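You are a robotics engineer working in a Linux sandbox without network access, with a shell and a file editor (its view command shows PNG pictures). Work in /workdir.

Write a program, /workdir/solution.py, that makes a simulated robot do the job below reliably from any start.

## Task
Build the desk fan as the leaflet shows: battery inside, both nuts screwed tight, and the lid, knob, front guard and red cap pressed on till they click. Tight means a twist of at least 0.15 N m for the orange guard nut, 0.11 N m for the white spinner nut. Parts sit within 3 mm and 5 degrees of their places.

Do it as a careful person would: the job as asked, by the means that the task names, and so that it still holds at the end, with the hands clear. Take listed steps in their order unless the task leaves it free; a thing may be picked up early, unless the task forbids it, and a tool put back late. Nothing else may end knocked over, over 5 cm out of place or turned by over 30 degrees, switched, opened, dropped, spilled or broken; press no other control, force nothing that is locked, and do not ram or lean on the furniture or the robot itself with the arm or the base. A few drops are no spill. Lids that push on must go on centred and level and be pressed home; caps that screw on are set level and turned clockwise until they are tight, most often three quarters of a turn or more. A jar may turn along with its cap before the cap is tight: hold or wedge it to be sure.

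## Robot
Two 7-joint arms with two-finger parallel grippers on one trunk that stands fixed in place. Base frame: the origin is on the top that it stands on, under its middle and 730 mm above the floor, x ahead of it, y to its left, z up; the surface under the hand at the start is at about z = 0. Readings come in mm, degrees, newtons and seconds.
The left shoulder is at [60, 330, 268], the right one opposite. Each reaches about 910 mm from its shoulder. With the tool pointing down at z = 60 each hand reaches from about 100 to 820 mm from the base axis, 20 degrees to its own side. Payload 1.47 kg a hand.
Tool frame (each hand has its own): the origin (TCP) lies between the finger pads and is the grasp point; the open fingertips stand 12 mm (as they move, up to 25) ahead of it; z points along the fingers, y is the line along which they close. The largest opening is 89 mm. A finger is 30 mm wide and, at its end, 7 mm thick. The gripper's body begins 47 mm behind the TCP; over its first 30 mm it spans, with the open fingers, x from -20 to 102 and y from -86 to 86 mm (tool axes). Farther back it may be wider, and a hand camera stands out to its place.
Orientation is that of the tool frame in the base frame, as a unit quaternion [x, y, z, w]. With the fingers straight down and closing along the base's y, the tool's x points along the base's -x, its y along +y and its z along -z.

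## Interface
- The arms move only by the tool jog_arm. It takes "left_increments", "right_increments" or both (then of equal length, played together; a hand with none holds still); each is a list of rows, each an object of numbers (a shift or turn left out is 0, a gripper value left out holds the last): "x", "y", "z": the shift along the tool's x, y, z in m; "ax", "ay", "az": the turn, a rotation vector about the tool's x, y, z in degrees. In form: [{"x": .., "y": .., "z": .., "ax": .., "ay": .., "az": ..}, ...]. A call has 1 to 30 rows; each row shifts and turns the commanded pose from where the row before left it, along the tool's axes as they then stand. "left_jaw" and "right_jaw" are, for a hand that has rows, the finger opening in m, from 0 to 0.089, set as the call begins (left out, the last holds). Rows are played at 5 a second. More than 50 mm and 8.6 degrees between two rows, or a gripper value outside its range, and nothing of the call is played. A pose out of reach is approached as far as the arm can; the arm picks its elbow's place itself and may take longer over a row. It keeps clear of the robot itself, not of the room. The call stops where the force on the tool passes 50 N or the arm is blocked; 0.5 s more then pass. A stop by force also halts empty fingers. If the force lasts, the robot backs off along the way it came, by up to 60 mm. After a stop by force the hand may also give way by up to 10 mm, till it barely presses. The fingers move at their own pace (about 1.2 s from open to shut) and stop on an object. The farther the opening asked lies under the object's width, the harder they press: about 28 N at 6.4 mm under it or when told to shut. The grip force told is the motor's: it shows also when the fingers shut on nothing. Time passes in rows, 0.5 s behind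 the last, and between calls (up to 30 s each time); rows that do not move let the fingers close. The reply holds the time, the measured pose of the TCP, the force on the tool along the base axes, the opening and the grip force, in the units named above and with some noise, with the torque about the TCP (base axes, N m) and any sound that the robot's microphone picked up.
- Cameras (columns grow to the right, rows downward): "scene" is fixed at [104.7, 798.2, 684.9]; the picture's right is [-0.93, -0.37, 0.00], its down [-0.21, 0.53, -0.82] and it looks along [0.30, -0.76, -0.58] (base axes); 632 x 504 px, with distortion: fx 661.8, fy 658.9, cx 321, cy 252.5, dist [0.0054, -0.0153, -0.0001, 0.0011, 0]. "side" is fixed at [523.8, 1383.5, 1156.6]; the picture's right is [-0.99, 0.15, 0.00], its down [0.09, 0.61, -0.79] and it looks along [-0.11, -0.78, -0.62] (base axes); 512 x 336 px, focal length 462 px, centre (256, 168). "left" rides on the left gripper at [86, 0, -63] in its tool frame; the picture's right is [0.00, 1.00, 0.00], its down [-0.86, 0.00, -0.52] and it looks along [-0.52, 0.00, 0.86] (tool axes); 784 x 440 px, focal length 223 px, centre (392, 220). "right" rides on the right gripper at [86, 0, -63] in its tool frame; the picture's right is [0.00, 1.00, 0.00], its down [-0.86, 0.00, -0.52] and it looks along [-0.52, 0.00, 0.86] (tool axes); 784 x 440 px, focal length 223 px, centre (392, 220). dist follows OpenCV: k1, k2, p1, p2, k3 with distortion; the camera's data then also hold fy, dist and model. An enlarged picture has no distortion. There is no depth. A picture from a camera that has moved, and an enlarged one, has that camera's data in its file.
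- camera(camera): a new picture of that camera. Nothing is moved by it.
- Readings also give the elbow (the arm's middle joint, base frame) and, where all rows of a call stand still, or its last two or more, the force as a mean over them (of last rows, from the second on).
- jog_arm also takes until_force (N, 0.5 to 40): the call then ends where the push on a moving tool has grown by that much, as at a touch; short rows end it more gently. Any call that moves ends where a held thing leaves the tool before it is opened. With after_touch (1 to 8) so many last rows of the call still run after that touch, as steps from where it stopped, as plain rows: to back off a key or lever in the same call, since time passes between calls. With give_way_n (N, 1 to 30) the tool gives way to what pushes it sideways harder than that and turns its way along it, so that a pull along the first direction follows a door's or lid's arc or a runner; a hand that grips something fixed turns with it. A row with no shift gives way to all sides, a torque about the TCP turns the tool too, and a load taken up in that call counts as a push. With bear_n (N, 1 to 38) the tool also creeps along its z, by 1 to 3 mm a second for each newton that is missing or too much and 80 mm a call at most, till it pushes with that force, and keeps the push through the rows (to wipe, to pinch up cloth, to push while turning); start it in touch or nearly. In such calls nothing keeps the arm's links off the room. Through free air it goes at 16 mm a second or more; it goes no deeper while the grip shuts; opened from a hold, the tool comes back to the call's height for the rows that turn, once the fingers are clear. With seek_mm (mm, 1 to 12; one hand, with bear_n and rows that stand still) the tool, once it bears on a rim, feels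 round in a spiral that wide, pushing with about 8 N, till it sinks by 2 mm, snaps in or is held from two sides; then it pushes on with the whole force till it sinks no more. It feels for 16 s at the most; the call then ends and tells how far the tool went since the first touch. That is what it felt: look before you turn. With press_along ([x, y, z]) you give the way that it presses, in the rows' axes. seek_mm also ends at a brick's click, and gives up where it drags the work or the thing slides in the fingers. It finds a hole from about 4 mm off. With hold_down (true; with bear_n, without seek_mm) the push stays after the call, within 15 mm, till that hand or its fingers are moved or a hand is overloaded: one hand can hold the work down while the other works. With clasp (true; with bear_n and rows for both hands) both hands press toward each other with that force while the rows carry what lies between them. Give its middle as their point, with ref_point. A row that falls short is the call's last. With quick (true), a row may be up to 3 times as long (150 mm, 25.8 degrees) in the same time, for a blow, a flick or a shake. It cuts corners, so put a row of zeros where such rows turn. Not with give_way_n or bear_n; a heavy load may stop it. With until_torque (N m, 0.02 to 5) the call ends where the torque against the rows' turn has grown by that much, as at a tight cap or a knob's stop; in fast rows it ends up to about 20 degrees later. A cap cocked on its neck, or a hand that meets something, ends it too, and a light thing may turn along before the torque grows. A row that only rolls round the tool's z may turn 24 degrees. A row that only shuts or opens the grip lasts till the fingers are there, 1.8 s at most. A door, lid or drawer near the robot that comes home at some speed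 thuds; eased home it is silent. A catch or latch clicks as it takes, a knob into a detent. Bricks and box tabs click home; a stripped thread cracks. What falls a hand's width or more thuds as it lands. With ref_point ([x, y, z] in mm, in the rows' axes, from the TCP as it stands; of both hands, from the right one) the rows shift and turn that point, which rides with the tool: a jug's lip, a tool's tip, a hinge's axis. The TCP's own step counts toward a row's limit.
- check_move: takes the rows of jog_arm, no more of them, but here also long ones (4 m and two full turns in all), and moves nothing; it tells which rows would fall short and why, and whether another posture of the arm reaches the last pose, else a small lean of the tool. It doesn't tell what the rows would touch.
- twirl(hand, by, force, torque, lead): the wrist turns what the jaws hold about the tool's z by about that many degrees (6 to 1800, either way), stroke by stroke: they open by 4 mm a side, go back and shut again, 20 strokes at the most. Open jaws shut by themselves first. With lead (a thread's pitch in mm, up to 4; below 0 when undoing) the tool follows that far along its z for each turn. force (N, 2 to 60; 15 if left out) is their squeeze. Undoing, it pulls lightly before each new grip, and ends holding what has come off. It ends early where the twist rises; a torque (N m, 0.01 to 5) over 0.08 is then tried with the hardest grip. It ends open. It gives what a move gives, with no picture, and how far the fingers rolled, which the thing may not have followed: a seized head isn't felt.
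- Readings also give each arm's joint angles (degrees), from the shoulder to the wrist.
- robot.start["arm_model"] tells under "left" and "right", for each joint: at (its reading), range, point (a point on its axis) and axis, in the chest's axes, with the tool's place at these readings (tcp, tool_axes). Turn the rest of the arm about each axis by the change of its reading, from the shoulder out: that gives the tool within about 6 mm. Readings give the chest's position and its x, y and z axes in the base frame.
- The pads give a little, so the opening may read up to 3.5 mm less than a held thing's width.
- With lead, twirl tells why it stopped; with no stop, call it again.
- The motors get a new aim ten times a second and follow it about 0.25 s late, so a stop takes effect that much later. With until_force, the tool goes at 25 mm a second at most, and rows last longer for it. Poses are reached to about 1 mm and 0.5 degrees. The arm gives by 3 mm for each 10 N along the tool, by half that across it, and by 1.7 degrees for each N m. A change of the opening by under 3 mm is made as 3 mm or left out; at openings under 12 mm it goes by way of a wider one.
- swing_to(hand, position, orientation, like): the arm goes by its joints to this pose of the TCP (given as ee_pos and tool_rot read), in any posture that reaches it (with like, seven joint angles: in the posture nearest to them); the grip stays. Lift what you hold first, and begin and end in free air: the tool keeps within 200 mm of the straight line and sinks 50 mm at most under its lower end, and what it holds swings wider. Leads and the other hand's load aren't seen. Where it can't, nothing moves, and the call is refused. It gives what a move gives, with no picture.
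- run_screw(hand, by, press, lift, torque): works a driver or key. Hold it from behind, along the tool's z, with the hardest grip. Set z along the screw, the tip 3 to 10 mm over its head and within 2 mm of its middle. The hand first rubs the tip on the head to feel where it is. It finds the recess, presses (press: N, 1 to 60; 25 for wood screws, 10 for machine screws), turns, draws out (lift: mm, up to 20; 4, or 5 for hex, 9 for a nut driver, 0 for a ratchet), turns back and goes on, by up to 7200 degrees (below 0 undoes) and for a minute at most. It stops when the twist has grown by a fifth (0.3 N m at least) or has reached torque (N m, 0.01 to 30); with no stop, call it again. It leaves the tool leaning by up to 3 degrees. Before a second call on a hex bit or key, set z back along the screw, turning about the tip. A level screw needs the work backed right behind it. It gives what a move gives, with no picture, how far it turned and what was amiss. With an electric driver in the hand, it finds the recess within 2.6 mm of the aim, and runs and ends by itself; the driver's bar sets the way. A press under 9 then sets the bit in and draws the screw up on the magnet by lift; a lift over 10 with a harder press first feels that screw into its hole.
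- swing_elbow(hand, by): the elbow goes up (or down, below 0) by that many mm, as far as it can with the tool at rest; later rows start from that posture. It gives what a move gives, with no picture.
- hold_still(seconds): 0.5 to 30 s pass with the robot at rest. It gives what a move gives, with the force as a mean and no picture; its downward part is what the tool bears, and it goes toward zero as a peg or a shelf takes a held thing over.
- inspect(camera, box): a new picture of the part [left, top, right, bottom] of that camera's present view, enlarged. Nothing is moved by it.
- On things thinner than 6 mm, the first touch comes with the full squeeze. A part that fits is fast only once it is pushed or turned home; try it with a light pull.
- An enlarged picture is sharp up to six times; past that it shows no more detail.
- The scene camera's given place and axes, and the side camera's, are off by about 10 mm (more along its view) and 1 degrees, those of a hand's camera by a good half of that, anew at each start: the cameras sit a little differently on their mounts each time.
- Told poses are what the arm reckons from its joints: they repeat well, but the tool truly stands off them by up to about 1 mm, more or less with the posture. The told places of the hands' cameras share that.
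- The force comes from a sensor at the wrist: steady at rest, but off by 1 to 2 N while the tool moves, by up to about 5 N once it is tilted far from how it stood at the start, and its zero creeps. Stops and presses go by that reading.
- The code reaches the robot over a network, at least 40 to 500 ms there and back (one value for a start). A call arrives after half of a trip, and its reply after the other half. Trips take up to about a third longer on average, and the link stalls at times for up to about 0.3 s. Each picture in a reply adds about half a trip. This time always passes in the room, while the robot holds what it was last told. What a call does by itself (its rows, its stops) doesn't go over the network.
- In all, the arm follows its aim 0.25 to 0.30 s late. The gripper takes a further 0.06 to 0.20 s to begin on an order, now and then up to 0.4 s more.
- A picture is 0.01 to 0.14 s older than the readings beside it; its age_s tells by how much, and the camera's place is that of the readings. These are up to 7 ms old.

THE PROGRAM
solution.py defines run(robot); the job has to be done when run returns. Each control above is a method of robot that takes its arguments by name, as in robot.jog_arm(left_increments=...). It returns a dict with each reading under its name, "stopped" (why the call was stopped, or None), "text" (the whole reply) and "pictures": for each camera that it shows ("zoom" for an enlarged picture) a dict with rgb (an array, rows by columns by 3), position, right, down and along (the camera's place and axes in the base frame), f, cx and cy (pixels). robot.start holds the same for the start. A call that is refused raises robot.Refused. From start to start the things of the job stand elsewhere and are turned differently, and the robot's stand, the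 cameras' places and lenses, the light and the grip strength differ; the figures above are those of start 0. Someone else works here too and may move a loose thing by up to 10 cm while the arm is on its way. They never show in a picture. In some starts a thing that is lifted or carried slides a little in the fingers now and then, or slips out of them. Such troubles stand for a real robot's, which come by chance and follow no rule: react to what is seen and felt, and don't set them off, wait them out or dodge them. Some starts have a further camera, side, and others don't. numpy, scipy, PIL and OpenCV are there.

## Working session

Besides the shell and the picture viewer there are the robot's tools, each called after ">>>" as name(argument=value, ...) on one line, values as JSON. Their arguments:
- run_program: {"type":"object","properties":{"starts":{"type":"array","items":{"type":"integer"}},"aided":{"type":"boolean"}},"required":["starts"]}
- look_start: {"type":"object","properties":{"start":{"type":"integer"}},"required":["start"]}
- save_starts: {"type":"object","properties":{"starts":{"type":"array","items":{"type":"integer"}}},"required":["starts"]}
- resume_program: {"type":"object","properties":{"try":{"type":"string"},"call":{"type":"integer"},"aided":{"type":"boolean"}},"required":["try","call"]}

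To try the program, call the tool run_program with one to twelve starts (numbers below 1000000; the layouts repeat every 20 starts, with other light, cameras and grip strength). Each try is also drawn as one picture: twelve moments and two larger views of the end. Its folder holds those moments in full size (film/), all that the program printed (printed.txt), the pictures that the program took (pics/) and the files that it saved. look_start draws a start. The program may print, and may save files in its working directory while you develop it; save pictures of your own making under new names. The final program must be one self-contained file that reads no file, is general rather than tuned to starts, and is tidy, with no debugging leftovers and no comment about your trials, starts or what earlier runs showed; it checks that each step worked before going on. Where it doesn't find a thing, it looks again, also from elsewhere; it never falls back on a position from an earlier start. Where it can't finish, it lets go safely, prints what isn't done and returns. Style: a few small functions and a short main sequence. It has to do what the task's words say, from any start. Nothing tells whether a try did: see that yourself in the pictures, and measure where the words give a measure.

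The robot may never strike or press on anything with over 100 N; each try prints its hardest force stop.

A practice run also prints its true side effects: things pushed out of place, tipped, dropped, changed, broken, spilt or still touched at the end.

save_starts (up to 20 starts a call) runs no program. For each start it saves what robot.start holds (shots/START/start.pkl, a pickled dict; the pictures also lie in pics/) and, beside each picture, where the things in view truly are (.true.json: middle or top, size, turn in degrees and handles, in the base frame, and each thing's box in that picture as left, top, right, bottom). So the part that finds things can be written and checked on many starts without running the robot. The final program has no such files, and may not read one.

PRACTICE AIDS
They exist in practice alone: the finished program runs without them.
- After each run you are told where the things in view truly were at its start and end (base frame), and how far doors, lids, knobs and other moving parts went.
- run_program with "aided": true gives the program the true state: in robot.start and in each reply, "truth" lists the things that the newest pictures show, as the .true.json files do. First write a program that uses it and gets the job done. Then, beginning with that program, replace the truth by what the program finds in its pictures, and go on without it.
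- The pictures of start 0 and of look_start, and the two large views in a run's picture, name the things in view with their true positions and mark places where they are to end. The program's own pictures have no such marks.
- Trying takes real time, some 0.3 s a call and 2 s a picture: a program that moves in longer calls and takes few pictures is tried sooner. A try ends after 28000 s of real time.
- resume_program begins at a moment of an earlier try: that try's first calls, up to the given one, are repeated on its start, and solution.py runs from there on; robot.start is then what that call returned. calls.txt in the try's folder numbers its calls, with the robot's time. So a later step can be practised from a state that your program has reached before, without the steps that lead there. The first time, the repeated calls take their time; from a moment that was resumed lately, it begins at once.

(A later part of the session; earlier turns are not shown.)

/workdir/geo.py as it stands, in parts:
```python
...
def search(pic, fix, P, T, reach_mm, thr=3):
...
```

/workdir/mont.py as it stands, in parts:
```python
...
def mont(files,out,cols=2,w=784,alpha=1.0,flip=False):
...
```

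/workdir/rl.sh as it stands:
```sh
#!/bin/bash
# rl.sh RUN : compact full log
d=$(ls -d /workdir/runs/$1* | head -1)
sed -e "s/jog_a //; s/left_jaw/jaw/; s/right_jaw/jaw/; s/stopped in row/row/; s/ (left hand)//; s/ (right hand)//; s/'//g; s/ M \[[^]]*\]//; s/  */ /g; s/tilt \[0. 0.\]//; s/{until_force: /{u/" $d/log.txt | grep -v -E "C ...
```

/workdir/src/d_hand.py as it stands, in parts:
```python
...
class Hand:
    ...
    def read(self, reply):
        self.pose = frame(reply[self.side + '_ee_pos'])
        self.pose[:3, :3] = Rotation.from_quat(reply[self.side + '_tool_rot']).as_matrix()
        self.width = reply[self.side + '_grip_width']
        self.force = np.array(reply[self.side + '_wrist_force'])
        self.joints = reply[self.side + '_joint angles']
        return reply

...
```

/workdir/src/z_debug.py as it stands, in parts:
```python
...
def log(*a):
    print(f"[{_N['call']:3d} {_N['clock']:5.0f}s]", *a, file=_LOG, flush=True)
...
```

```bash
cd /workdir && ./rl.sh 033_start49 68 120 170 | grep -v posture
```

```text
[ 68 138s] fit red cap [ 213.78 -310.7 4. ] yaw 0.0  q 1.00 moved [ 0.5 -0.69 0. ]
[ 68 138s] fit red cap [ 213.79 -310.7 4. ] yaw 0.0  q 1.00 moved [ 0.03 -0.78 0. ]
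[ 68 138s] FOUND red cap 0 [ 213.79 -310.7 4. ] yaw 0.0 
[ 68 138s] ===== battery
[ 68 138s] seat [167. 113.12 -9.5 ] 0.0
[ 69 149s] r -> [317.7, -374.2, 287.1] y119.5 t0.3 j [-44, 143, 58] el [-107, -348, 514] w 88.8 0.0 F [-0.3, 0.5, -0.1] 
[ 70 151s] r -> [321.5, -420.0, 286.9] y90.4 t0.3 j [-41, 142, 77] el [-94, -322, 523] w 88.8 0.0 F [-0.2, 0.7, -0.1] 
[ 70 151s] grasp [385.32 135.01 40.53] yaw 180.0 tilt [-0.01 -8. ] room 17.5
[ 70 151s] grasp [385.32 135.01 40.53] yaw 180.0 tilt [-0.01 -8. ] room 17.5
[ 71 155s] l {jaw: 0.051} -> [352.7, 134.5, 268.5] y179.8 t7.8 j [-30, 140, 33] el [-38, 363, 547] w 50.8 0.2 F [-0.1, 0.1, 0.3] 
[ 72 158s] l {jaw: 0.051} -> [379.3, 135.7, 84.7] y-179.9 t8.3 j [-7, 154, 38] el [70, 313, 565] w 50.8 0.0 F [0.0, 0.2, 0.2] 
[ 73 158s] fit battery [388.7 135.82 4. ] yaw 0.3  q 1.00 moved [0.02 0.81 0. ]
[ 74 161s] l {u6} -> [383.7, 135.0, 55.5] y-179.9 t8.1 j [-1, 154, 43] el [101, 304, 562] w 50.8 0.0 F [-0.3, 0.2, 0.2] 
[ 75 163s] l {u6} -> [383.2, 136.0, 55.8] y-179.9 t8.1 j [-1, 154, 42] el [101, 304, 562] w 50.8 0.0 F [-0.2, -0.1, -0.1] 
[ 76 166s] l {u4.5} -> [385.0, 136.0, 40.3] y-179.3 t7.7 j [3, 153, 45] el [118, 299, 558] w 50.8 0.0 F [0.0, -0.1, 0.0] 
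[ 77 166s] fit battery [388.99 135.49 4. ] yaw 0.3  q 1.00 moved [ 0.29 -0.33 0. ]
[ 78 170s] l {jaw: 0.028} -> [385.1, 135.9, 40.3] y-179.4 t7.6 j [3, 153, 45] el [119, 299, 558] w 36.8 23.3 F [0.1, -0.3, 0.1] 
[ 79 173s] l {u4.5} -> [380.9, 135.6, 69.7] y-179.4 t7.6 j [-4, 153, 40] el [86, 308, 564] w 36.8 23.8 F [-0.1, 0.0, -0.9] 
[ 80 173s] held battery [385.03 135.77 33.74] yaw 0.5 tilt [-0.02 -0. ] q 1.00 moved [-0. 0.48 0. ]
[ 81 176s] l -> [354.0, 135.2, 268.9] y-179.5 t7.5 j [-30, 139, 34] el [-36, 363, 548] w 36.8 23.5 F [-0.1, 0.2, -0.9] 
[ 82 180s] l -> [222.9, 25.2, 269.5] y90.6 t7.4 j [-32, 141, -34] el [-8, 415, 545] w 36.8 23.8 F [-0.1, 0.1, -0.9] 
[ 83 180s] held battery [223.35 21.1 233.54] yaw -89.6 tilt [ 0.06 -0.37] q 1.00 moved [0.04 0. 0. ]
[ 84 180s] sight base [283.12 -0.09 4. ] yaw 0.1  q 0.77 moved [-0.16 -0.09 0. ]
[ 85 184s] l -> [221.1, 26.7, 85.4] y90.2 t7.5 j [-13, 159, -38] el [47, 338, 565] w 36.8 23.4 F [-0.1, -0.1, -0.6] 
[ 86 184s] held battery [221.14 22.52 48.92] yaw -90.0 tilt [0.04 0.12] q 1.00 moved [-0.09 -0.07 -0.52]
[ 87 187s] l {u6} -> [221.4, 25.9, 78.1] y90.2 t7.5 j [-11, 159, -38] el [52, 331, 566] w 36.8 23.7 F [-0.2, -0.4, -0.9] 
[ 88 189s] l {u4.5} -> [221.7, 25.1, 74.0] y90.2 t7.9 j [-10, 160, -39] el [55, 327, 566] w 36.8 23.6 F [-0.4, -0.1, 0.2] row 5: TOUCH 
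[ 89 189s] held battery [221.85 20.78 37.54] yaw -90.1 tilt [-0.18 0.01] q 1.00 moved [ 0.05 -0. 0. ]
[ 89 189s] seat [ 0.37 -0.9 24.04] 1.1
[ 90 191s] l -> [221.4, 25.8, 77.7] y90.2 t7.8 j [-11, 160, -38] el [52, 331, 566] w 36.8 23.4 F [-0.2, -0.3, -0.8] 
[ 91 193s] l {u6} -> [221.4, 25.8, 77.6] y90.2 t7.8 j [-11, 160, -38] el [52, 331, 566] w 36.8 23.4 F [-0.1, -0.4, -1.1] 
[ 92 195s] l {u6} -> [222.7, 25.5, 78.3] y90.6 t7.6 j [-11, 159, -37] el [52, 330, 566] w 36.8 24.3 F [-0.3, 0.0, -0.9] 
[ 93 197s] l {u6} -> [221.9, 26.2, 77.4] y90.2 t7.8 j [-11, 160, -39] el [52, 331, 566] w 36.8 23.5 F [-0.1, 0.0, -1.1] 
[ 94 199s] l {u6} -> [221.8, 26.3, 77.3] y90.2 t7.8 j [-11, 160, -39] el [52, 331, 566] w 36.8 24.1 F [-0.3, -0.1, -1.0] 
[ 95 201s] l {u6} -> [222.8, 25.4, 77.8] y90.5 t8.0 j [-11, 159, -39] el [53, 330, 566] w 36.8 23.7 F [-0.4, -0.1, -1.2] 
[ 96 203s] l {u4.5} -> [223.3, 24.5, 73.9] y90.5 t8.0 j [-10, 159, -39] el [56, 326, 566] w 36.8 24.2 F [-0.7, 0.1, 0.6] row 5: TOUCH 
[ 97 203s] held battery [223.36 20.2 37.44] yaw -89.9 tilt [-0.15 0.18] q 1.00 moved [ 0.01 -0. -0. ]
[ 97 203s] seat [ 1.88 -1.48 23.94] 1.2
[ 98 205s] l -> [222.9, 25.3, 77.8] y90.5 t8.0 j [-11, 159, -39] el [53, 330, 566] w 36.8 23.5 F [-0.2, 0.0, -1.2] 
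[ 99 207s] l {u6} -> [221.0, 26.3, 77.3] y90.5 t8.0 j [-11, 160, -39] el [52, 331, 566] w 36.8 23.7 F [-0.2, -0.1, -1.1] 
[100 209s] l {u6} -> [219.7, 26.7, 78.0] y90.4 t7.7 j [-12, 160, -38] el [50, 332, 566] w 36.8 23.0 F [-0.3, -0.1, -1.1] 
[101 211s] l {u6} -> [221.1, 26.3, 77.8] y90.5 t8.0 j [-11, 160, -39] el [52, 331, 566] w 36.8 23.6 F [-0.2, -0.1, -1.1] 
[102 213s] l {u6} -> [221.1, 26.3, 77.8] y90.5 t8.0 j [-11, 160, -39] el [52, 331, 566] w 36.8 23.2 F [-0.1, -0.1, -0.8] 
[103 215s] l {u6} -> [219.7, 26.8, 77.3] y90.5 t8.0 j [-11, 160, -39] el [51, 332, 566] w 36.8 23.3 F [-0.2, -0.3, -0.9] 
[104 218s] l {u4.5} -> [220.1, 26.1, 62.6] y90.4 t7.9 j [-8, 160, -38] el [60, 318, 565] w 36.8 23.1 F [-0.1, 0.0, 0.0] row 8: TOUCH 
[105 218s] held battery [220.37 21.92 26.13] yaw -89.8 tilt [ 0.05 -0.4 ] q 1.00 moved [-0.17 -0. -0. ]
[105 218s] seat [-1.1 0.24 12.63] 1.3
[106 220s] l -> [219.8, 26.3, 66.2] y90.4 t8.0 j [-9, 160, -38] el [58, 322, 566] w 36.8 23.2 F [-0.1, 0.0, -1.2] 
[107 222s] l {u6} -> [222.2, 25.9, 66.3] y90.6 t7.8 j [-9, 160, -39] el [60, 320, 566] w 36.8 23.3 F [-0.2, 1.8, -1.4] 
[108 224s] l {u6} -> [222.1, 25.9, 66.6] y90.6 t7.6 j [-9, 160, -39] el [59, 320, 566] w 36.8 23.9 F [0.6, 3.8, -1.6] 
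[109 226s] l {u6} -> [222.2, 26.2, 66.2] y90.4 t8.2 j [-9, 160, -40] el [59, 321, 566] w 36.8 23.1 F [0.3, 5.2, -1.3] 
[110 228s] l {u6} -> [221.9, 25.9, 66.2] y90.5 t8.0 j [-9, 160, -39] el [59, 321, 566] w 36.8 23.3 F [0.9, 8.0, 0.4] 
[111 230s] l {u6} -> [221.3, 24.5, 66.7] y90.5 t8.0 j [-9, 160, -39] el [59, 321, 566] w 36.8 23.4 F [0.8, 8.0, 0.4] 
[112 232s] l {u4.5} -> [220.9, 24.2, 62.1] y90.5 t8.0 j [-8, 160, -39] el [62, 316, 565] w 36.8 23.2 F [0.5, 3.5, -0.7] row 4: TOUCH 
[113 232s] held battery [220.86 20.03 25.63] yaw -89.7 tilt [0.05 0.01] q 1.00 moved [-0.06 -0. 0. ]
[113 232s] seat [-0.61 -1.66 12.13] 1.4
[114 234s] l -> [220.9, 23.3, 64.8] y90.2 t8.0 j [-8, 160, -39] el [61, 318, 565] w 36.8 23.6 F [-0.2, 5.2, -2.1] 
[115 236s] l {u6} -> [222.3, 24.5, 67.7] y90.0 t8.5 j [-9, 160, -40] el [58, 322, 566] w 36.8 23.2 F [-0.4, -0.5, -1.1] 
[116 238s] l {u6} -> [222.1, 24.9, 66.8] y90.0 t8.8 j [-9, 160, -42] el [59, 321, 566] w 36.8 23.7 F [0.6, -3.8, -0.2] 
[117 240s] l {u6} -> [222.1, 25.8, 67.2] y90.7 t8.8 j [-9, 160, -40] el [58, 323, 566] w 36.8 23.5 F [0.1, -6.4, -0.6] 
[118 242s] l {u6} -> [222.1, 26.1, 66.1] y90.4 t8.1 j [-9, 160, -40] el [59, 321, 566] w 36.8 23.4 F [1.5, -6.7, 0.0] 
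[119 244s] l {u6} -> [221.6, 27.6, 65.5] y90.2 t8.1 j [-9, 160, -40] el [59, 321, 566] w 36.8 23.4 F [-0.6, -5.7, 0.5] 
[120 245s] l {u4.5} -> [221.2, 27.8, 62.6] y90.2 t8.0 j [-8, 160, -40] el [61, 319, 565] w 36.8 23.7 F [0.3, -2.9, -0.1] row 4: TOUCH 
```

```bash
cd /workdir && ls runs/033_start44 | tr '\n' ' ' | cut -c1-900; cat mont.py | head -30; grep -E "seat \[" runs/033_start49/log.txt | awk 'NR>1 && NR<60' | sed -e 's/ *[0-9]*s\] seat//' | tr '\n' ';' | tr -s ' '; echo; grep -E "seat \[" runs/033_start54/log.txt | awk 'NR<30' | sed -e 's/ *[0-9]*s\] seat//' | tr '\n' ';' | tr -s ' '
```

```text
c044_battery.jpg c047_lid.jpg c050_knob.jpg c053_rearguard.jpg c056_guardnut.jpg c059_blade.jpg c062_spinnernut.jpg c065_frontguard.jpg c068_redcap.jpg c073_battery.jpg c076_battery.jpg c079_battery.jpg c089_battery.jpg c093_battery.jpg c096_battery.jpg c099_battery.jpg c102_battery.jpg c113_battery.jpg c120_battery.jpg c123_battery.jpg c126_battery.jpg c127_base.jpg c129_battery.jpg c135_battery.jpg c139_battery.jpg c143_battery.jpg c144_blade.jpg c145_base.jpg c148_battery.jpg c155_battery.jpg c160_battery.jpg c161_blade.jpg c162_base.jpg c166_lid.jpg c173_lid.jpg c176_lid.jpg c179_lid.jpg c180_base.jpg c182_lid.jpg c185_lid.jpg c189_lid.jpg c205_knob.jpg c208_knob.jpg c211_knob.jpg c214_knob.jpg c215_base.jpg c217_knob.jpg c221_knob.jpg c225_knob.jpg c229_knob.jpg c251_rearguard.jpg c254_rearguard.jpg c257_rearguard.jpg c260_rearguard.jpg c263_rearguard.jpg calls.txt cams.pkl film fil
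import sys,cv2,numpy as np,glob,os
def mont(files,out,cols=2,w=784,alpha=1.0,flip=False):
    ims=[]
    for f in files:
        im=cv2.imread(f) if isinstance(f,str) else f
        if flip: im=im[::-1,::-1]
        h=int(w*440/784)
        s=min(w/im.shape[1],h/im.shape[0])
        im=cv2.resize(im,(int(im.shape[1]*s),int(im.shape[0]*s)),interpolation=cv2.INTER_AREA)
        c=np.zeros((h,w,3),np.uint8); c[:im.shape[0],:im.shape[1]]=cv2.convertScaleAbs(im,alpha=alpha)
        if isinstance(f,str): cv2.putText(c,os.path.basename(f)[:-4],(5,18),0,0.6,(0,255,255),2)
        ims.append(c)
    while len(ims)%cols: ims.append(np.zeros_like(ims[0]))
    cv2.imwrite(out,np.vstack([np.hstack(ims[i:i+cols]) for i in range(0,len(ims),cols)]))
def zooms(run): return sorted(glob.glob(f'runs/{run}*/pics/*_zoom.png'))
[ 89 [ 0.37 -0.9 24.04] 1.1;[ 97 [ 1.88 -1.48 23.94] 1.2;[105 [-1.1 0.24 12.63] 1.3;[113 [-0.61 -1.66 12.13] 1.4;[121 [-0.41 2.02 12.62] 1.7;[126 [-0.41 1.66 11.6 ] 1.9;[132 [ 2.9 -0.05 12.43] 1.8;[140 [ 0.37 1.78 12.84] 1.9;[145 [-2.23 1.13 11.73] 2.1;[153 [ 1.46 -2.18 12.26] 2.2;[160 [ 1.44 1.87 11.93] 2.3;[168 [-1.09 0.5 12.07] 2.4;[176 [ 0.27 -2.06 12.15] 2.4;[188 [167.46 114. -9.5 ] 0.0;[214 [-0.05 -0.98 24.32] 1.2;[218 [ 1.2 -0.47 23.64] 1.5;[226 [-0.86 1.7 11.13] 1.7;[234 [ 0.93 -2.31 11.34] 1.9;[241 [ 0.82 0.93 10.91] 2.1;[249 [-0.55 -0.93 10.62] 2.1;[257 [ 2.04 -0.33 10.91] 2.1;[265 [-0.51 1.85 10.15] 2.1;[270 [-1.72 1.08 10.72] 2.1;[278 [ 1.56 -2.8 11.36] 2.1;[286 [ 0.86 2.04 11.44] 2.1;[292 [-1.67 1. 10.95] 2.2;[296 [-0.77 0.84 10.33] 2.2;[308 [171.31 116.91 -9.5 ] 0.0;[335 [ 0.33 -0.6 24.3 ] 0.6;[339 [ 1.19 -0.35 23.81] 1.0;[347 [-0. -0.91 23.2 ] 0.9;[355 [ 0.18 -0.85 23.02] 1.2;[359 [ 0.79 -0.16 23. ] 1.3;[363 [-0.24 -1.41 22.82] 1.4;[368 [ 2.55 -0.37 22.9 ]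 1.5;[376 [-0.85 1.69 21.27] 1.6;[382 [-1.47 -0.37 21.29] 1.9;[390 [ 0.86 -2.02 21.48] 2.0;[397 [ 0.65 0.35 21.3 ] 2.0;[402 [-1.72 1.13 19.74] 1.9;[406 [ 0.37 -2.97 20.04] 2.0;[418 [174.68 118.54 -9.5 ] 0.0;[442 [ 0.86 -0.7 24.11] 1.0;[446 [ 1.19 -0.54 24.2 ] 1.2;[450 [-0.41 0.52 12.23] 1.5;[457 [ 0.39 -1.01 3.83] 1.6;[461 [ 0.66 -1.64 0.24] 0.0;[461 [ 5.94 -170.85 -29.5 ] 0.0;[483 [ 0.2 -0.42 0.9 ] 0.6;[487 [ 0.04 -0.17 0.9 ] 0.0;[498 [ -5.42 -184.01 -34.5 ] 0.0;[524 [-0. -0.19 1.09] 0.0;[528 [-0.23 0.06 1.09] 0.0;[549 [ 19.71 284.55 -105.4 ] 0.0;[573 [ 0.64 -0.18 0.9 ] 1.4;[578 [0.68 0.17 1.03] 1.8;[582 [0.43 0.48 0.32] 1.1;[586 [0.05 0.04 0.32] 0.0;
[ 68 [167.22 113.44 -9.5 ] 0.0;[ 84 [149.18 88.86 -9.5 ] 0.0;[ 84 [149.18 88.86 -9.5 ] 0.0;[197 [ 52.35 487.5 -13.5 ] 0.0;[219 [-1.13 5.08 9.29] 1.3;[223 [ 1.05 4.63 10.15] 1.5;[227 [0.64 3.18 9.55] 1.6;[231 [0.25 3.26 9.54] 1.7;[239 [-0.03 0.09 9.5 ] 1.9;[244 [-0.33 -0.23 9.74] 2.1;[252 [ 0.66 -0.37 9.14] 2.2;[260 [-1.16 2.36 9.43] 2.3;[266 [-1.25 -0.9 9.24] 2.4;[274 [ 1.48 -1.42 9.16] 2.5;[282 [0.27 2.13 9.14] 2.5;[290 [-1.46 1.25 9.14] 2.6;[294 [-0.73 1.01 9.48] 2.7;[304 [ 53.83 492.89 -13.5 ] 0.0;[331 [-0.21 -0.12 2.96] 1.2;[335 [0.15 0.15 0.29] 0.0;[335 [ 4.72 -169.44 -29.5 ] 0.0;[357 [-0.17 -0.25 1. ] 1.0;[361 [-0.16 0.02 1. ] 0.0;[373 [ -7.19 -184.3 -34.5 ] 0.0;[392 [-0.38 -0.02 0.81] 1.0;[396 [-0.5 0.02 0.81] 0.0;[409 [ 17.81 282.23 -103.92] 0.0;[435 [-0.03 -0.75 1.25] 2.0;[441 [ 1.28 -0.08 1.81] 2.8;
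```

```bash
cd /workdir && python3 -c "
from mont import *
d='runs/033_start44/'; e='runs/033_start49/'
mont([d+'c257_rearguard.jpg',d+'c260_rearguard.jpg',e+'c084_base.jpg',e+'c105_battery.jpg','runs/033_start47/c310_rearguard.jpg','runs/033_start54/c515_rearguard.jpg'],'m.png',2,740,1.2)"
```

```text
(no output)
```

View /workdir/m.png

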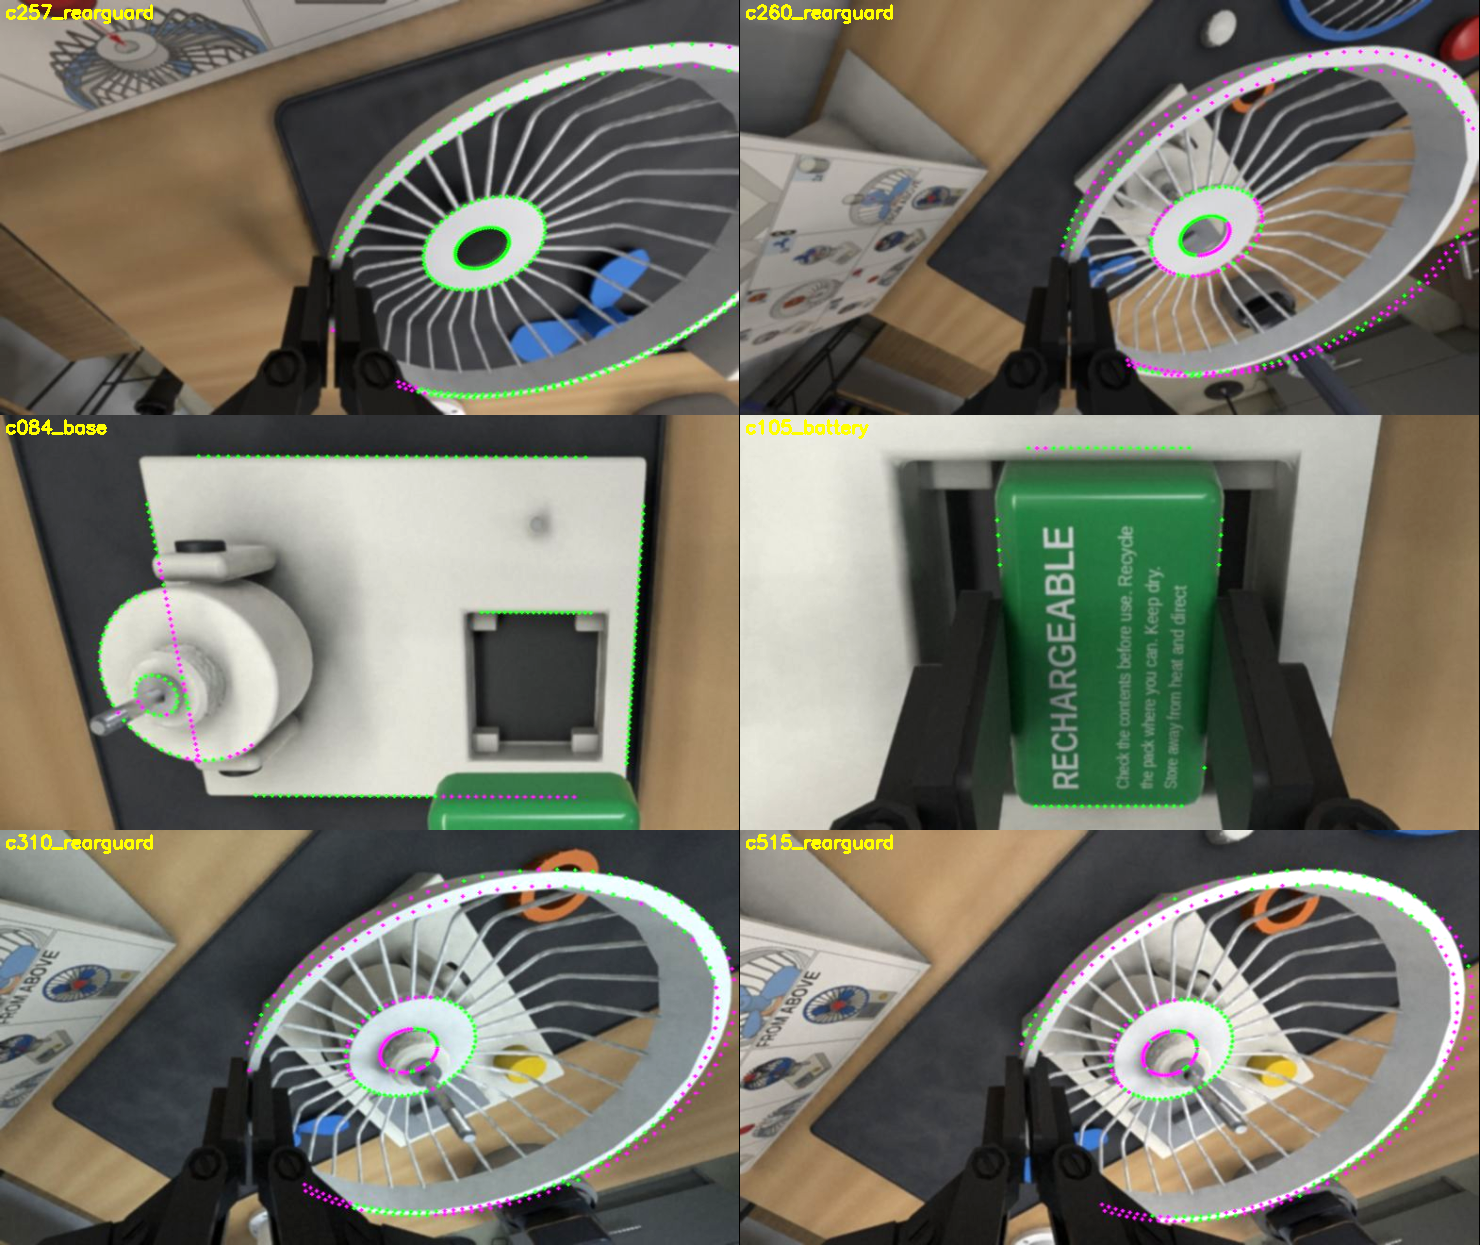

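```bash
cd /workdir && python3 - <<'PY'
import glob,re
for d in sorted(glob.glob('runs/025_*')+glob.glob('runs/033_*')+glob.glob('runs/022_*')):
    L=open(d+'/log.txt').read().split('===== ')
    out=[]
    for sec in L[1:]:
        name=sec.split('\n')[0]
        ls=sec.split('\n'); r=[]
        for a,b in zip(ls,ls[1:]):
            if ' held ' in a and re.search(r'\] seat \[',b):
                r.append([float(x) for x in re.search(r'seat \[(.*)\]',b)[1].split()])
        out.append((name,r))
    print(d[5:], ' '.join(f'{n.split()[0][:4]}{len(r)}' for n,r in out), '|', ' '.join('(%.1f %.1f %.0f)'%tuple(x) for x in out[0][1][:4]) if out else '')
PY
cat dev.py | head -40
```

```text
022_start20 batt0 lid0 knob0 rear0 guar0 blad0 spin0 fron0 | 
022_start21 batt0 lid0 knob0 rear0 guar0 blad0 spin0 fron0 red0 | 
022_start22 batt0 lid0 knob0 rear0 guar0 blad0 spin0 fron0 | 
022_start23 batt0 lid0 knob0 rear0 guar0 blad0 spin0 fron0 red0 | 
022_start24 batt0 lid0 knob0 rear0 guar0 blad0 spin0 fron0 red0 | 
022_start25 batt0 | 
022_start26 batt0 | 
022_start27 batt0 | 
022_start28 batt0 lid0 knob0 | 
022_start29 batt0 | 
022_start30 batt0 | 
022_start31 batt0 lid0 knob0 rear0 guar0 blad0 spin0 fron0 | 
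025_start32 batt0 lid0 knob0 rear0 guar0 blad0 spin0 fron0 red0 | 
025_start33 batt0 lid0 knob0 rear0 guar0 blad0 spin0 fron0 red0 | 
025_start34 batt0 lid0 knob0 rear0 guar0 blad0 spin0 fron0 red0 | 
025_start35 batt0 lid0 knob0 rear0 guar0 blad0 spin0 fron0 red0 | 
025_start36 batt0 lid0 knob0 rear0 guar0 blad0 spin0 fron0 red0 | 
025_start37 batt0 lid0 knob0 rear0 guar0 blad0 spin0 fron0 red0 | 
025_start38 batt0 lid0 knob0 rear0 guar0 blad0 spin0 fron0 red0 | 
025_start39 batt0 lid0 knob0 rear0 guar0 blad0 spin0 fron0 red0 | 
025_start41 batt0 lid0 knob0 rear0 guar0 blad0 spin0 fron0 red0 | 
025_start43 batt0 lid0 knob0 rear0 guar0 blad0 spin0 fron0 red0 | 
025_start46 batt0 lid0 knob0 rear0 guar0 blad0 spin0 fron0 red0 | 
025_start48 batt0 lid0 knob0 rear0 guar0 blad0 spin0 fron0 red0 | 
033_start40 batt1 lid1 knob1 rear1 guar1 blad1 spin1 fron1 red1 | (0.2 -0.4 3)
033_start42 batt1 lid1 knob3 rear2 guar1 blad1 spin1 fron1 red3 | (0.1 0.7 3)
033_start44 batt0 lid1 knob2 rear0 | 
033_start45 batt1 lid1 knob1 rear2 guar1 blad1 spin1 fron1 red1 | (-0.0 0.4 3)
033_start47 batt3 lid1 knob1 rear11 guar2 blad1 spin2 fron1 red1 | (-0.3 2.4 10) (1.4 -0.2 11) (-1.3 0.9 3)
033_start49 batt43 lid1 knob1 rear3 guar1 blad1 spin2 fron1 red1 | (0.4 -0.9 24) (1.9 -1.5 24) (-1.1 0.2 13) (-0.6 -1.7 12)
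033_start50 batt1 lid1 knob1 rear3 guar1 blad1 spin1 fron1 red1 | (0.3 0.3 3)
033_start51 batt1 lid1 knob4 rear1 guar1 blad1 spin1 fron1 red3 | (0.2 -0.0 3)
033_start52 batt11 lid1 knob1 rear4 guar1 blad2 spin1 fron1 red1 | (1.5 -0.9 23) (1.5 -0.8 24) (-1.2 -0.1 23) (0.6 -1.7 23)
033_start53 batt2 lid1 knob6 rear3 guar1 blad1 spin1 fron3 red1 | (-0.7 0.4 14) (0.9 -0.3 3)
033_start54 batt14 lid1 knob1 rear20 guar1 blad1 spin6 fron1 red1 | (-1.1 5.1 9) (1.1 4.6 10) (0.6 3.2 10) (0.2 3.3 10)
033_start55 batt3 lid1 knob1 rear1 guar1 blad1 spin1 fron1 red3 | (-0.1 -0.5 24) (1.8 -0.7 24) (-1.1 1.1 3)
import glob,json,pickle,sys,os
import numpy as np,cv2
src=''.join(open('/workdir/src/'+f).read() for f in ('a_geom.py','b_parts.py','c_vision.py','d_hand.py'))
import sys,types
exec(src,globals())
np.set_printoptions(precision=2, suppress=True, linewidth=200)
def rundir(r): return sorted(glob.glob(f'/workdir/runs/{r}*'))[0]
class load:
    """views by call number, read on demand"""
    def __init__(s,r):
        d=rundir(r); cams=pickle.load(open(d+'/cams.pkl','rb')); fs=sorted(glob.glob(d+'/pics/*_zoom.png'),key=lambda f:int(os.path.basename(f).split('_')[0]))
        fs=fs[len(fs)-len(cams):]
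        s.d={c:(v,f) for (c,v),f in zip(sorted(cams.items()),fs)}
    def keys(s): return list(s.d)
    def __getitem__(s,c):
        (side,cam,pose,w),f=s.d[c]
        j=json.load(open(f[:-4]+'.json'))
        pic=dict(rgb=cv2.imread(f)[:,:,::-1],f=j['f'],cx=j['cx'],cy=j['cy'])
        v=View(pic,cam); v.side,v.tool,v.width,v.file,v.pic=side,pose,w,f,pic
        return v
def ps(T):
    r = Rotation.from_matrix((T @ inv(frame(yaw=yaw_of(T))))[:3, :3]).as_rotvec(degrees=True)
    return f"{T[:3, 3]} yaw {yaw_of(T):.1f} tilt {r[:2]}"
def recal(V):
    """give the early views the calibrated mount"""
    last={v.side:inv(v.tool)@v.camera for v in V.values()}
    for v in V.values(): v.camera=v.tool@last[v.side]
    return V
def masked(v):
    import copy
    v=copy.copy(v); v.hidden=v.hidden*0
    for side in (1,-1):
        v.hide(apply(v.tool,[(x, side * (v.width / 2 + y), z) for x in (-16, 16) for y in (-1, 13) for z in (-40, fingertip(v.width) + 1)]))
    return v
import re
def fits(r,name):
    out=[]
    for l in open(rundir(r)+'/log.txt'):
        m=re.match(r'\[ *(\d+) +\d+s\] +fit f(\d+) '+name+r' \[(.*?)\] yaw (\S+) tilt \[(.*?)\] q (\S+) moved \[(.*?)\](?: T \[(.*?)\] (\S+))?',l)
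        if m: out.append(dict(call=int(m[1]),f=int(m[2]),pose=frame(np.array(m[3].split(),float),float(m[4]),np.array(m[5].split(),float)),q=float(m[6]),moved=np.array(m[7].split(),float),T=m[8] and np.array(m[8].split(','),float),Ty=m[9] and float(m[9])))
```

```bash
cd /workdir && cat > tr.py <<'PY'
import glob,re,sys
# tr.py RUN part : tries at the seat
for d in sorted(glob.glob('runs/'+sys.argv[1]+'*')):
    for sec in open(d+'/log.txt').read().split('===== ')[1:]:
        if not sec.startswith(sys.argv[2]): continue
        ls=sec.split('\n'); r=[]
        for a,b in zip(ls,ls[1:]):
            if ' held ' in a and re.search(r'\] seat \[',b):
                x=[float(x) for x in re.search(r'seat \[(.*)\]',b)[1].split()]
                t=[float(x) for x in re.search(r'tilt \[(.*?)\]',a)[1].split()]
                r.append('(%.1f %.1f %.1f t%.1f/%s q%s)'%(*x,(t[0]**2+t[1]**2)**.5,b.split()[-1],re.search(r' q (\S+)',a)[1][1:]))
        if len(r)>=int(sys.argv[3]): print(d[5:],' '.join(r[:14]))
PY
python3 tr.py 033 rear 1; python3 tr.py 033 knob 2;  python3 tr.py 033 red 2; python3 tr.py 033 spin 2; python3 tr.py 033_start52 batt 2;  python3 tr.py 033 front 2
```

```text
033_start40 (0.3 -0.7 0.7 t0.3/0.8 q.90)
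033_start42 (0.8 0.1 0.8 t2.2/2.2 q.87) (1.2 -0.2 0.3 t1.4/1.5 q.89)
033_start45 (0.5 -0.8 1.1 t1.4/1.3 q.88) (-0.2 -1.2 1.6 t0.3/0.0 q.87)
033_start47 (-0.2 -0.6 1.2 t1.7/2.2 q.90) (1.1 0.4 1.2 t2.0/2.5 q.86) (1.1 1.2 1.0 t0.1/1.7 q.87) (1.2 -0.3 0.3 t0.7/1.9 q.89) (2.0 1.1 1.1 t1.4/2.3 q.86) (0.9 0.5 0.8 t1.2/2.3 q.85) (2.4 0.9 0.8 t1.3/2.5 q.84) (2.7 1.8 1.5 t0.3/2.2 q.87) (-0.7 -0.7 1.3 t2.4/2.6 q.87) (1.1 0.2 2.0 t2.3/2.6 q.86) (0.8 1.8 -0.2 t0.5/1.4 q.89)
033_start49 (0.6 -0.2 0.9 t1.1/1.4 q.88) (0.7 0.2 1.0 t1.5/1.8 q.88) (0.4 0.5 0.3 t0.2/1.1 q.87)
033_start50 (-0.2 0.0 15.9 t2.0/1.7 q.97) (0.6 -0.2 0.9 t1.8/1.5 q.90) (0.0 -0.0 0.9 t0.3/0.0 q.89)
033_start51 (0.4 -1.0 1.0 t1.2/1.3 q.89)
033_start52 (-0.7 -0.3 1.1 t2.1/2.1 q.90) (0.4 -0.6 0.9 t2.0/2.1 q.89) (-0.6 -0.1 0.8 t1.9/1.8 q.88) (1.0 0.7 0.3 t0.6/0.7 q.86)
033_start53 (-0.1 -0.6 1.1 t1.7/1.7 q.88) (1.1 -0.1 1.1 t1.7/1.8 q.88) (-0.3 0.8 0.7 t0.9/1.1 q.87)
033_start54 (-0.0 -0.8 1.2 t1.4/2.0 q.89) (1.3 -0.1 1.8 t2.3/2.8 q.88) (0.3 1.0 1.1 t1.7/2.6 q.83) (1.0 0.7 1.1 t1.4/2.5 q.85) (2.5 1.5 1.1 t1.2/2.5 q.82) (1.6 0.2 1.1 t1.3/2.6 q.83) (2.8 1.7 1.0 t1.3/2.6 q.80) (2.7 1.8 0.4 t0.4/2.4 q.82) (1.6 0.3 1.4 t1.8/3.0 q.83) (2.2 0.3 0.9 t0.8/2.7 q.82) (3.5 1.8 0.8 t0.4/2.7 q.82) (2.0 0.4 1.4 t2.0/3.4 q.85) (-0.2 -0.7 1.5 t2.1/2.3 q.88) (0.8 -0.1 1.2 t1.8/2.2 q.89)
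033_start55 (-0.3 -0.6 0.4 t1.6/1.5 q.90)
033_start42 (0.2 0.4 10.2 t0.1/1.2 q.00) (1.2 0.3 10.0 t0.3/1.2 q.00) (-0.7 -1.0 0.5 t0.3/1.3 q.00)
033_start44 (0.0 -0.7 8.2 t0.2/0.0 q.00) (0.3 -0.9 0.8 t0.5/0.0 q.00)
033_start51 (-0.1 -0.3 8.3 t0.1/0.5 q.00) (0.4 -0.7 10.0 t0.2/0.3 q.00) (-0.8 -0.3 4.9 t0.1/0.4 q.00) (-0.0 -0.8 0.9 t0.1/0.6 q.00)
033_start53 (0.6 0.3 10.0 t0.2/1.1 q.00) (1.5 0.6 10.0 t0.2/1.2 q.00) (-0.3 1.2 10.0 t0.2/1.3 q.00) (0.9 -0.5 10.0 t0.1/1.5 q.00) (0.4 1.5 9.8 t0.1/1.6 q.00) (-0.8 -1.1 0.3 t0.1/1.9 q.00)
033_start42 (0.3 0.6 5.5 t0.1/0.9 q.95) (0.5 -0.1 5.3 t0.1/1.2 q.95) (-0.3 0.1 1.6 t0.3/1.4 q.93)
033_start51 (0.2 0.2 5.2 t0.2/0.0 q.93) (0.9 -0.3 5.8 t0.2/0.0 q.93) (-1.0 -0.1 1.1 t0.2/0.0 q.95)
033_start55 (0.4 0.5 5.9 t0.3/0.4 q.00) (0.4 0.1 5.5 t0.2/0.0 q.98) (-0.3 0.2 5.0 t0.1/0.0 q.00)
033_start47 (0.4 -0.1 13.1 t0.5/0.7 q.00) (0.5 1.2 6.9 t0.4/0.8 q.00)
033_start49 (0.3 -0.3 12.8 t0.3/1.1 q.00) (1.2 1.0 6.9 t0.1/1.2 q.00)
033_start54 (-0.2 0.2 10.6 t0.1/1.4 q.00) (1.3 0.7 11.4 t0.5/1.7 q.00) (-0.8 1.4 11.7 t0.1/1.7 q.00) (0.2 -0.4 10.8 t0.4/1.8 q.00) (0.4 1.0 11.8 t0.1/2.0 q.00) (-0.6 -0.6 5.8 t0.3/2.1 q.00)
033_start52 (1.5 -0.9 23.3 t0.4/0.3 q.00) (1.5 -0.8 23.6 t0.2/0.0 q.00) (-1.2 -0.1 23.2 t0.2/0.0 q.00) (0.6 -1.7 23.0 t0.1/0.0 q.00) (0.7 -0.2 22.2 t0.4/0.0 q.00) (-0.8 -2.3 22.1 t0.2/0.0 q.00) (2.2 -0.9 21.9 t0.3/0.0 q.00) (-0.4 1.9 12.2 t0.4/0.0 q.00) (-0.9 -1.6 6.4 t0.3/0.0 q.00) (0.6 -1.5 6.1 t0.4/0.0 q.00) (1.3 2.0 1.9 t0.1/0.0 q.00)
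033_start53 (0.2 -0.3 7.5 t0.2/1.4 q.91) (-0.0 -0.1 2.9 t1.2/1.9 q.93) (-0.3 0.3 1.9 t0.1/1.5 q.92)
```

```bash
cd /workdir && python3 - <<'PY'
import glob,re
for d in sorted(glob.glob('runs/025_*')+glob.glob('runs/03[0-3]_*')):
    secs=open(d+'/log.txt').read().split('===== ')
    if len(secs)<2: continue
    ls=secs[1].split('\n')
    out=[]; first=True; 
    for i,l in enumerate(ls):
        if 'sight base' in l or 'sight' in l and 'base' in l: first=True; base=l
        if first and "'until_force': 4.5" in l and i+2<len(ls) and 'battery' in ls[i+1] and float(re.search(r' w (\S+)',l)[1])<40 and float(re.search(r'-> \[(.*?)\]',l)[1].split(',')[2])<80:
            try: b=[float(x) for x in re.search(r'\[([^\]]*)\] yaw',base)[1].split()]
            except NameError: continue
            p=[float(x) for x in re.search(r'-> \[(.*?)\]',l)[1].split(',')]
            if abs(p[0]-b[0]+61.6)>10: continue
            q=[float(x) for x in re.search(r'-> \[(.*?)\]',ls[i-1])[1].split(',')]
            h=[float(x) for x in re.search(r'\[([^\]]*)\] yaw',ls[i+1])[1].split()]
            out.append('%s %s e(%.1f %.1f %.0f) d(%.1f %.1f)'%(re.search(r'jog_a (\w)',l)[1],re.search(r' (y\S+ t\S+)',l)[1],h[0]-b[0]+61.6,h[1]-b[1]-21.9,h[2]-13.5,p[0]-q[0],p[1]-q[1])); first=False
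    if out: print(d[5:],' | '.join(out))
    if 'base' in dir(): del base
PY
```

```text
030_start21 r y-89.6 t0.8 e(0.2 0.4 3) d(0.1 0.2)
030_start23 l y90.2 t0.4 e(0.0 0.2 2) d(-0.1 0.5)
030_start24 l y90.6 t0.6 e(0.6 -0.1 4) d(0.3 -0.4)
031_start20 l y90.5 t7.4 e(-0.3 0.4 13) d(0.1 0.1)
031_start21 l y90.2 t8.8 e(-0.1 -1.5 24) d(0.2 -0.9)
031_start22 l y90.0 t8.4 e(0.9 0.6 12) d(0.6 -0.5)
031_start23 l y89.9 t8.4 e(-0.2 0.3 3) d(-0.9 0.3)
031_start24 l y89.7 t0.3 e(0.2 -0.2 2) d(-0.1 -0.2)
031_start25 l y89.0 t7.3 e(0.6 0.3 25) d(0.2 -0.3) | l y89.2 t0.2 e(-0.8 5.2 9) d(0.4 -0.7)
031_start26 l y89.7 t8.6 e(0.3 -0.5 3) d(0.4 0.0)
031_start27 l y90.1 t8.0 e(0.6 -0.1 2) d(0.4 0.0)
032_start21 l y90.0 t0.7 e(0.7 -1.6 23) d(0.6 -1.4)
032_start26 r y-89.1 t23.3 e(-0.7 -0.7 2) d(0.0 -1.0)
032_start29 l y89.9 t0.7 e(-0.4 0.1 3) d(-0.6 0.0)
032_start31 r y-90.7 t23.9 e(0.9 0.6 13) d(1.4 0.2)
033_start40 l y90.3 t8.3 e(0.2 -0.4 3) d(0.3 -0.9)
033_start42 l y90.6 t7.5 e(0.0 0.6 3) d(-0.9 1.6)
033_start45 l y89.4 t7.8 e(0.2 1.1 3) d(0.0 0.4)
033_start47 l y89.3 t8.1 e(-0.3 2.4 10) d(-0.4 -0.1)
033_start49 l y90.2 t7.9 e(0.3 -1.0 24) d(0.3 -0.8) | l y90.7 t8.4 e(-0.3 -1.6 24) d(0.4 -0.4) | l y91.0 t8.5 e(0.1 -1.3 24) d(-0.1 -0.5) | l y91.0 t8.1 e(0.6 -1.4 24) d(0.5 -0.6)
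033_start50 l y89.8 t7.4 e(0.3 0.2 3) d(0.9 0.1)
033_start51 l y89.9 t8.2 e(0.2 -0.1 3) d(0.1 0.2)
033_start52 l y90.2 t8.5 e(1.5 -0.8 23) d(0.8 -1.1)
033_start53 l y90.2 t7.9 e(-0.7 0.5 14) d(-1.2 -0.7)
033_start54 l y90.3 t0.2 e(-1.1 5.1 9) d(0.1 0.1) | l y91.0 t0.3 e(-0.5 -1.0 3) d(0.1 -0.3)
033_start55 l y90.4 t8.6 e(-0.1 -0.5 24) d(-0.2 -0.5)
```

```bash
cd /workdir && ./rl.sh 033_start54 198 232 170 | grep -v posture; python3 -c "
from mont import *
d='runs/033_start54/'
fs=sorted(f for f in glob.glob(d+'c2[0-3]*_battery.jpg'))
print(fs)
mont(fs[1:7],'m.png',3,560,1.2)"
```

```text
[198 457s] l -> [274.2, 510.6, 269.5] y170.4 t0.2 j [-40, 144, -48] el [-60, 246, 527] w 84.0 0.0 F [0.0, -0.1, 0.0] 
[199 461s] l {jaw: 0.051} -> [274.9, 509.6, 269.9] y-99.7 t0.0 j [-41, 144, 30] el [-9, 190, 522] w 51.2 0.0 F [-0.2, -0.2, 0.4] 
[200 464s] l {jaw: 0.051} -> [273.8, 509.6, 81.3] y-99.7 t0.1 j [-23, 166, 31] el [39, 260, 557] w 51.2 0.0 F [-0.2, -0.4, 0.4] 
[201 464s] fit battery [274.37 509.28 0. ] yaw 80.5  q 1.00 moved [ 0.08 -0.41 0. ]
[202 468s] l {u6} -> [275.0, 509.4, 51.5] y-99.7 t0.2 j [-16, 167, 32] el [60, 291, 563] w 51.2 0.1 F [-0.4, -0.2, 0.1] 
[203 469s] l {u6} -> [275.0, 509.5, 51.6] y-99.7 t0.2 j [-16, 167, 32] el [60, 291, 563] w 51.2 0.0 F [-0.4, -0.3, 0.1] 
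[204 471s] l {u6} -> [273.9, 509.5, 50.6] y-99.1 t0.4 j [-16, 167, 31] el [59, 291, 563] w 51.2 0.2 F [-0.1, -0.3, 0.1] 
[205 473s] l {u6} -> [274.6, 509.2, 51.4] y-99.7 t0.2 j [-16, 167, 32] el [60, 291, 563] w 51.2 0.1 F [-0.2, -0.2, 0.5] 
[206 476s] l {u4.5} -> [273.9, 508.8, 36.2] y-99.7 t0.1 j [-12, 167, 33] el [71, 308, 565] w 51.2 0.1 F [-0.3, -0.2, 0.1] 
[207 476s] fit battery [274.18 509.21 0. ] yaw 80.5  q 1.00 moved [-0.19 -0.07 0. ]
[208 480s] l {jaw: 0.028} -> [274.0, 508.9, 36.3] y-99.7 t0.0 j [-12, 167, 33] el [71, 308, 565] w 36.8 22.8 F [-0.5, -0.6, 0.5] 
[209 483s] l {u4.5} -> [274.4, 508.8, 65.9] y-99.7 t0.2 j [-20, 166, 31] el [49, 276, 560] w 36.8 22.1 F [-0.2, -0.6, -0.8] 
[210 483s] held battery [274.22 509.22 30. ] yaw 80.2 tilt [-0. -0.] q 1.00 moved [-0.05 0.01 0. ]
[211 486s] l -> [273.5, 509.1, 270.4] y-99.7 t0.1 j [-42, 144, 30] el [-8, 189, 521] w 36.8 22.6 F [0.1, -0.3, -0.5] 
[212 492s] l -> [222.2, 23.0, 269.1] y90.3 t0.3 j [-37, 133, -51] el [-89, 315, 525] w 36.8 22.4 F [0.0, -0.1, -1.4] 
[213 492s] held battery [222.68 22.67 233.2 ] yaw -90.1 tilt [ 0.07 -0.22] q 1.00 moved [ 0.1 -0. 0. ]
[214 492s] sight base [283.44 -0.57 4. ] yaw -0.0  q 0.83 moved [-0.12 -0.88 0. ]
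[215 496s] l -> [221.8, 20.9, 87.0] y90.4 t0.2 j [-18, 152, -47] el [-12, 282, 553] w 36.8 23.0 F [-0.5, -0.4, -0.3] 
[216 496s] held battery [222.22 20.39 51.11] yaw -90.1 tilt [-0.21 0.01] q 1.00 moved [0.07 0. 0. ]
[217 499s] l {u6} -> [221.3, 21.8, 77.2] y90.4 t0.3 j [-16, 152, -46] el [0, 279, 555] w 36.8 22.7 F [-0.4, -0.4, -0.6] 
[218 502s] l {u4.5} -> [221.4, 21.9, 61.9] y90.3 t0.2 j [-12, 153, -43] el [21, 276, 558] w 36.8 23.0 F [0.2, -0.3, -1.0] row 8: TOUCH 
[219 502s] held battery [220.71 26.42 22.79] yaw -89.7 tilt [-0.18 0.02] q 1.00 moved [-1.1 5.01 -3.22]
[219 502s] seat [-1.13 5.08 9.29] 1.3
[220 505s] l -> [221.1, 22.5, 66.3] y90.4 t0.2 j [-13, 153, -44] el [14, 277, 557] w 36.8 23.0 F [0.1, -0.2, -1.0] 
[221 506s] l {u6} -> [222.8, 21.2, 65.6] y90.3 t0.5 j [-12, 152, -43] el [20, 276, 558] w 36.8 22.4 F [0.2, 0.3, -0.9] row 4: TOUCH 
[222 508s] l {u4.5} -> [223.0, 21.0, 62.7] y90.2 t0.5 j [-12, 152, -42] el [24, 275, 558] w 36.8 22.5 F [0.3, 2.3, -0.7] row 4: TOUCH 
[223 508s] held battery [222.89 25.97 23.65] yaw -90.2 tilt [ 0.46 -0.12] q 1.00 moved [0.47 0. 0. ]
[223 508s] seat [ 1.05 4.63 10.15] 1.5
[224 511s] l -> [222.8, 21.0, 66.9] y90.2 t0.3 j [-13, 152, -43] el [17, 276, 558] w 36.8 22.8 F [-0.1, 2.6, -1.8] 
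[225 512s] l {u6} -> [222.3, 19.5, 67.1] y90.4 t0.4 j [-13, 152, -42] el [18, 276, 558] w 36.8 22.7 F [0.0, -0.4, -0.5] row 4: TOUCH 
[226 514s] l {u4.5} -> [222.2, 19.6, 62.1] y90.4 t0.4 j [-11, 152, -41] el [26, 275, 559] w 36.8 22.7 F [-0.1, 0.4, 0.6] row 5: TOUCH 
[227 514s] held battery [222.48 24.52 23.05] yaw -88.2 tilt [ 0.4 -0.04] q 0.97 moved [ 0.46 -0.01 0. ]
[227 514s] seat [0.64 3.18 9.55] 1.6
[228 517s] l -> [221.6, 19.8, 66.5] y90.4 t0.1 j [-13, 152, -43] el [18, 276, 558] w 36.8 23.4 F [-0.2, 0.4, -0.9] 
[229 518s] l {u6} -> [221.9, 20.0, 65.8] y89.4 t0.3 j [-12, 152, -43] el [20, 276, 558] w 36.8 22.1 F [0.1, 0.4, -0.8] row 3: TOUCH 
[230 520s] l {u4.5} -> [221.6, 19.8, 62.1] y88.9 t0.3 j [-11, 152, -42] el [27, 276, 559] w 36.8 22.8 F [0.1, 2.5, -0.8] row 4: TOUCH 
[231 520s] held battery [222.09 24.6 23.04] yaw -89.9 tilt [0.24 0.02] q 1.00 moved [ 0.12 -0. 0. ]
[231 520s] seat [0.25 3.26 9.54] 1.7
[232 523s] l -> [221.8, 19.9, 65.8] y88.5 t0.3 j [-12, 152, -44] el [21, 277, 558] w 36.8 22.7 F [-0.2, 3.7, -2.0] 
['runs/033_start54/c201_battery.jpg', 'runs/033_start54/c207_battery.jpg', 'runs/033_start54/c210_battery.jpg', 'runs/033_start54/c213_battery.jpg', 'runs/033_start54/c216_battery.jpg', 'runs/033_start54/c219_battery.jpg', 'runs/033_start54/c223_battery.jpg', 'runs/033_start54/c227_battery.jpg', 'runs/033_start54/c231_battery.jpg', 'runs/033_start54/c239_battery.jpg']
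```

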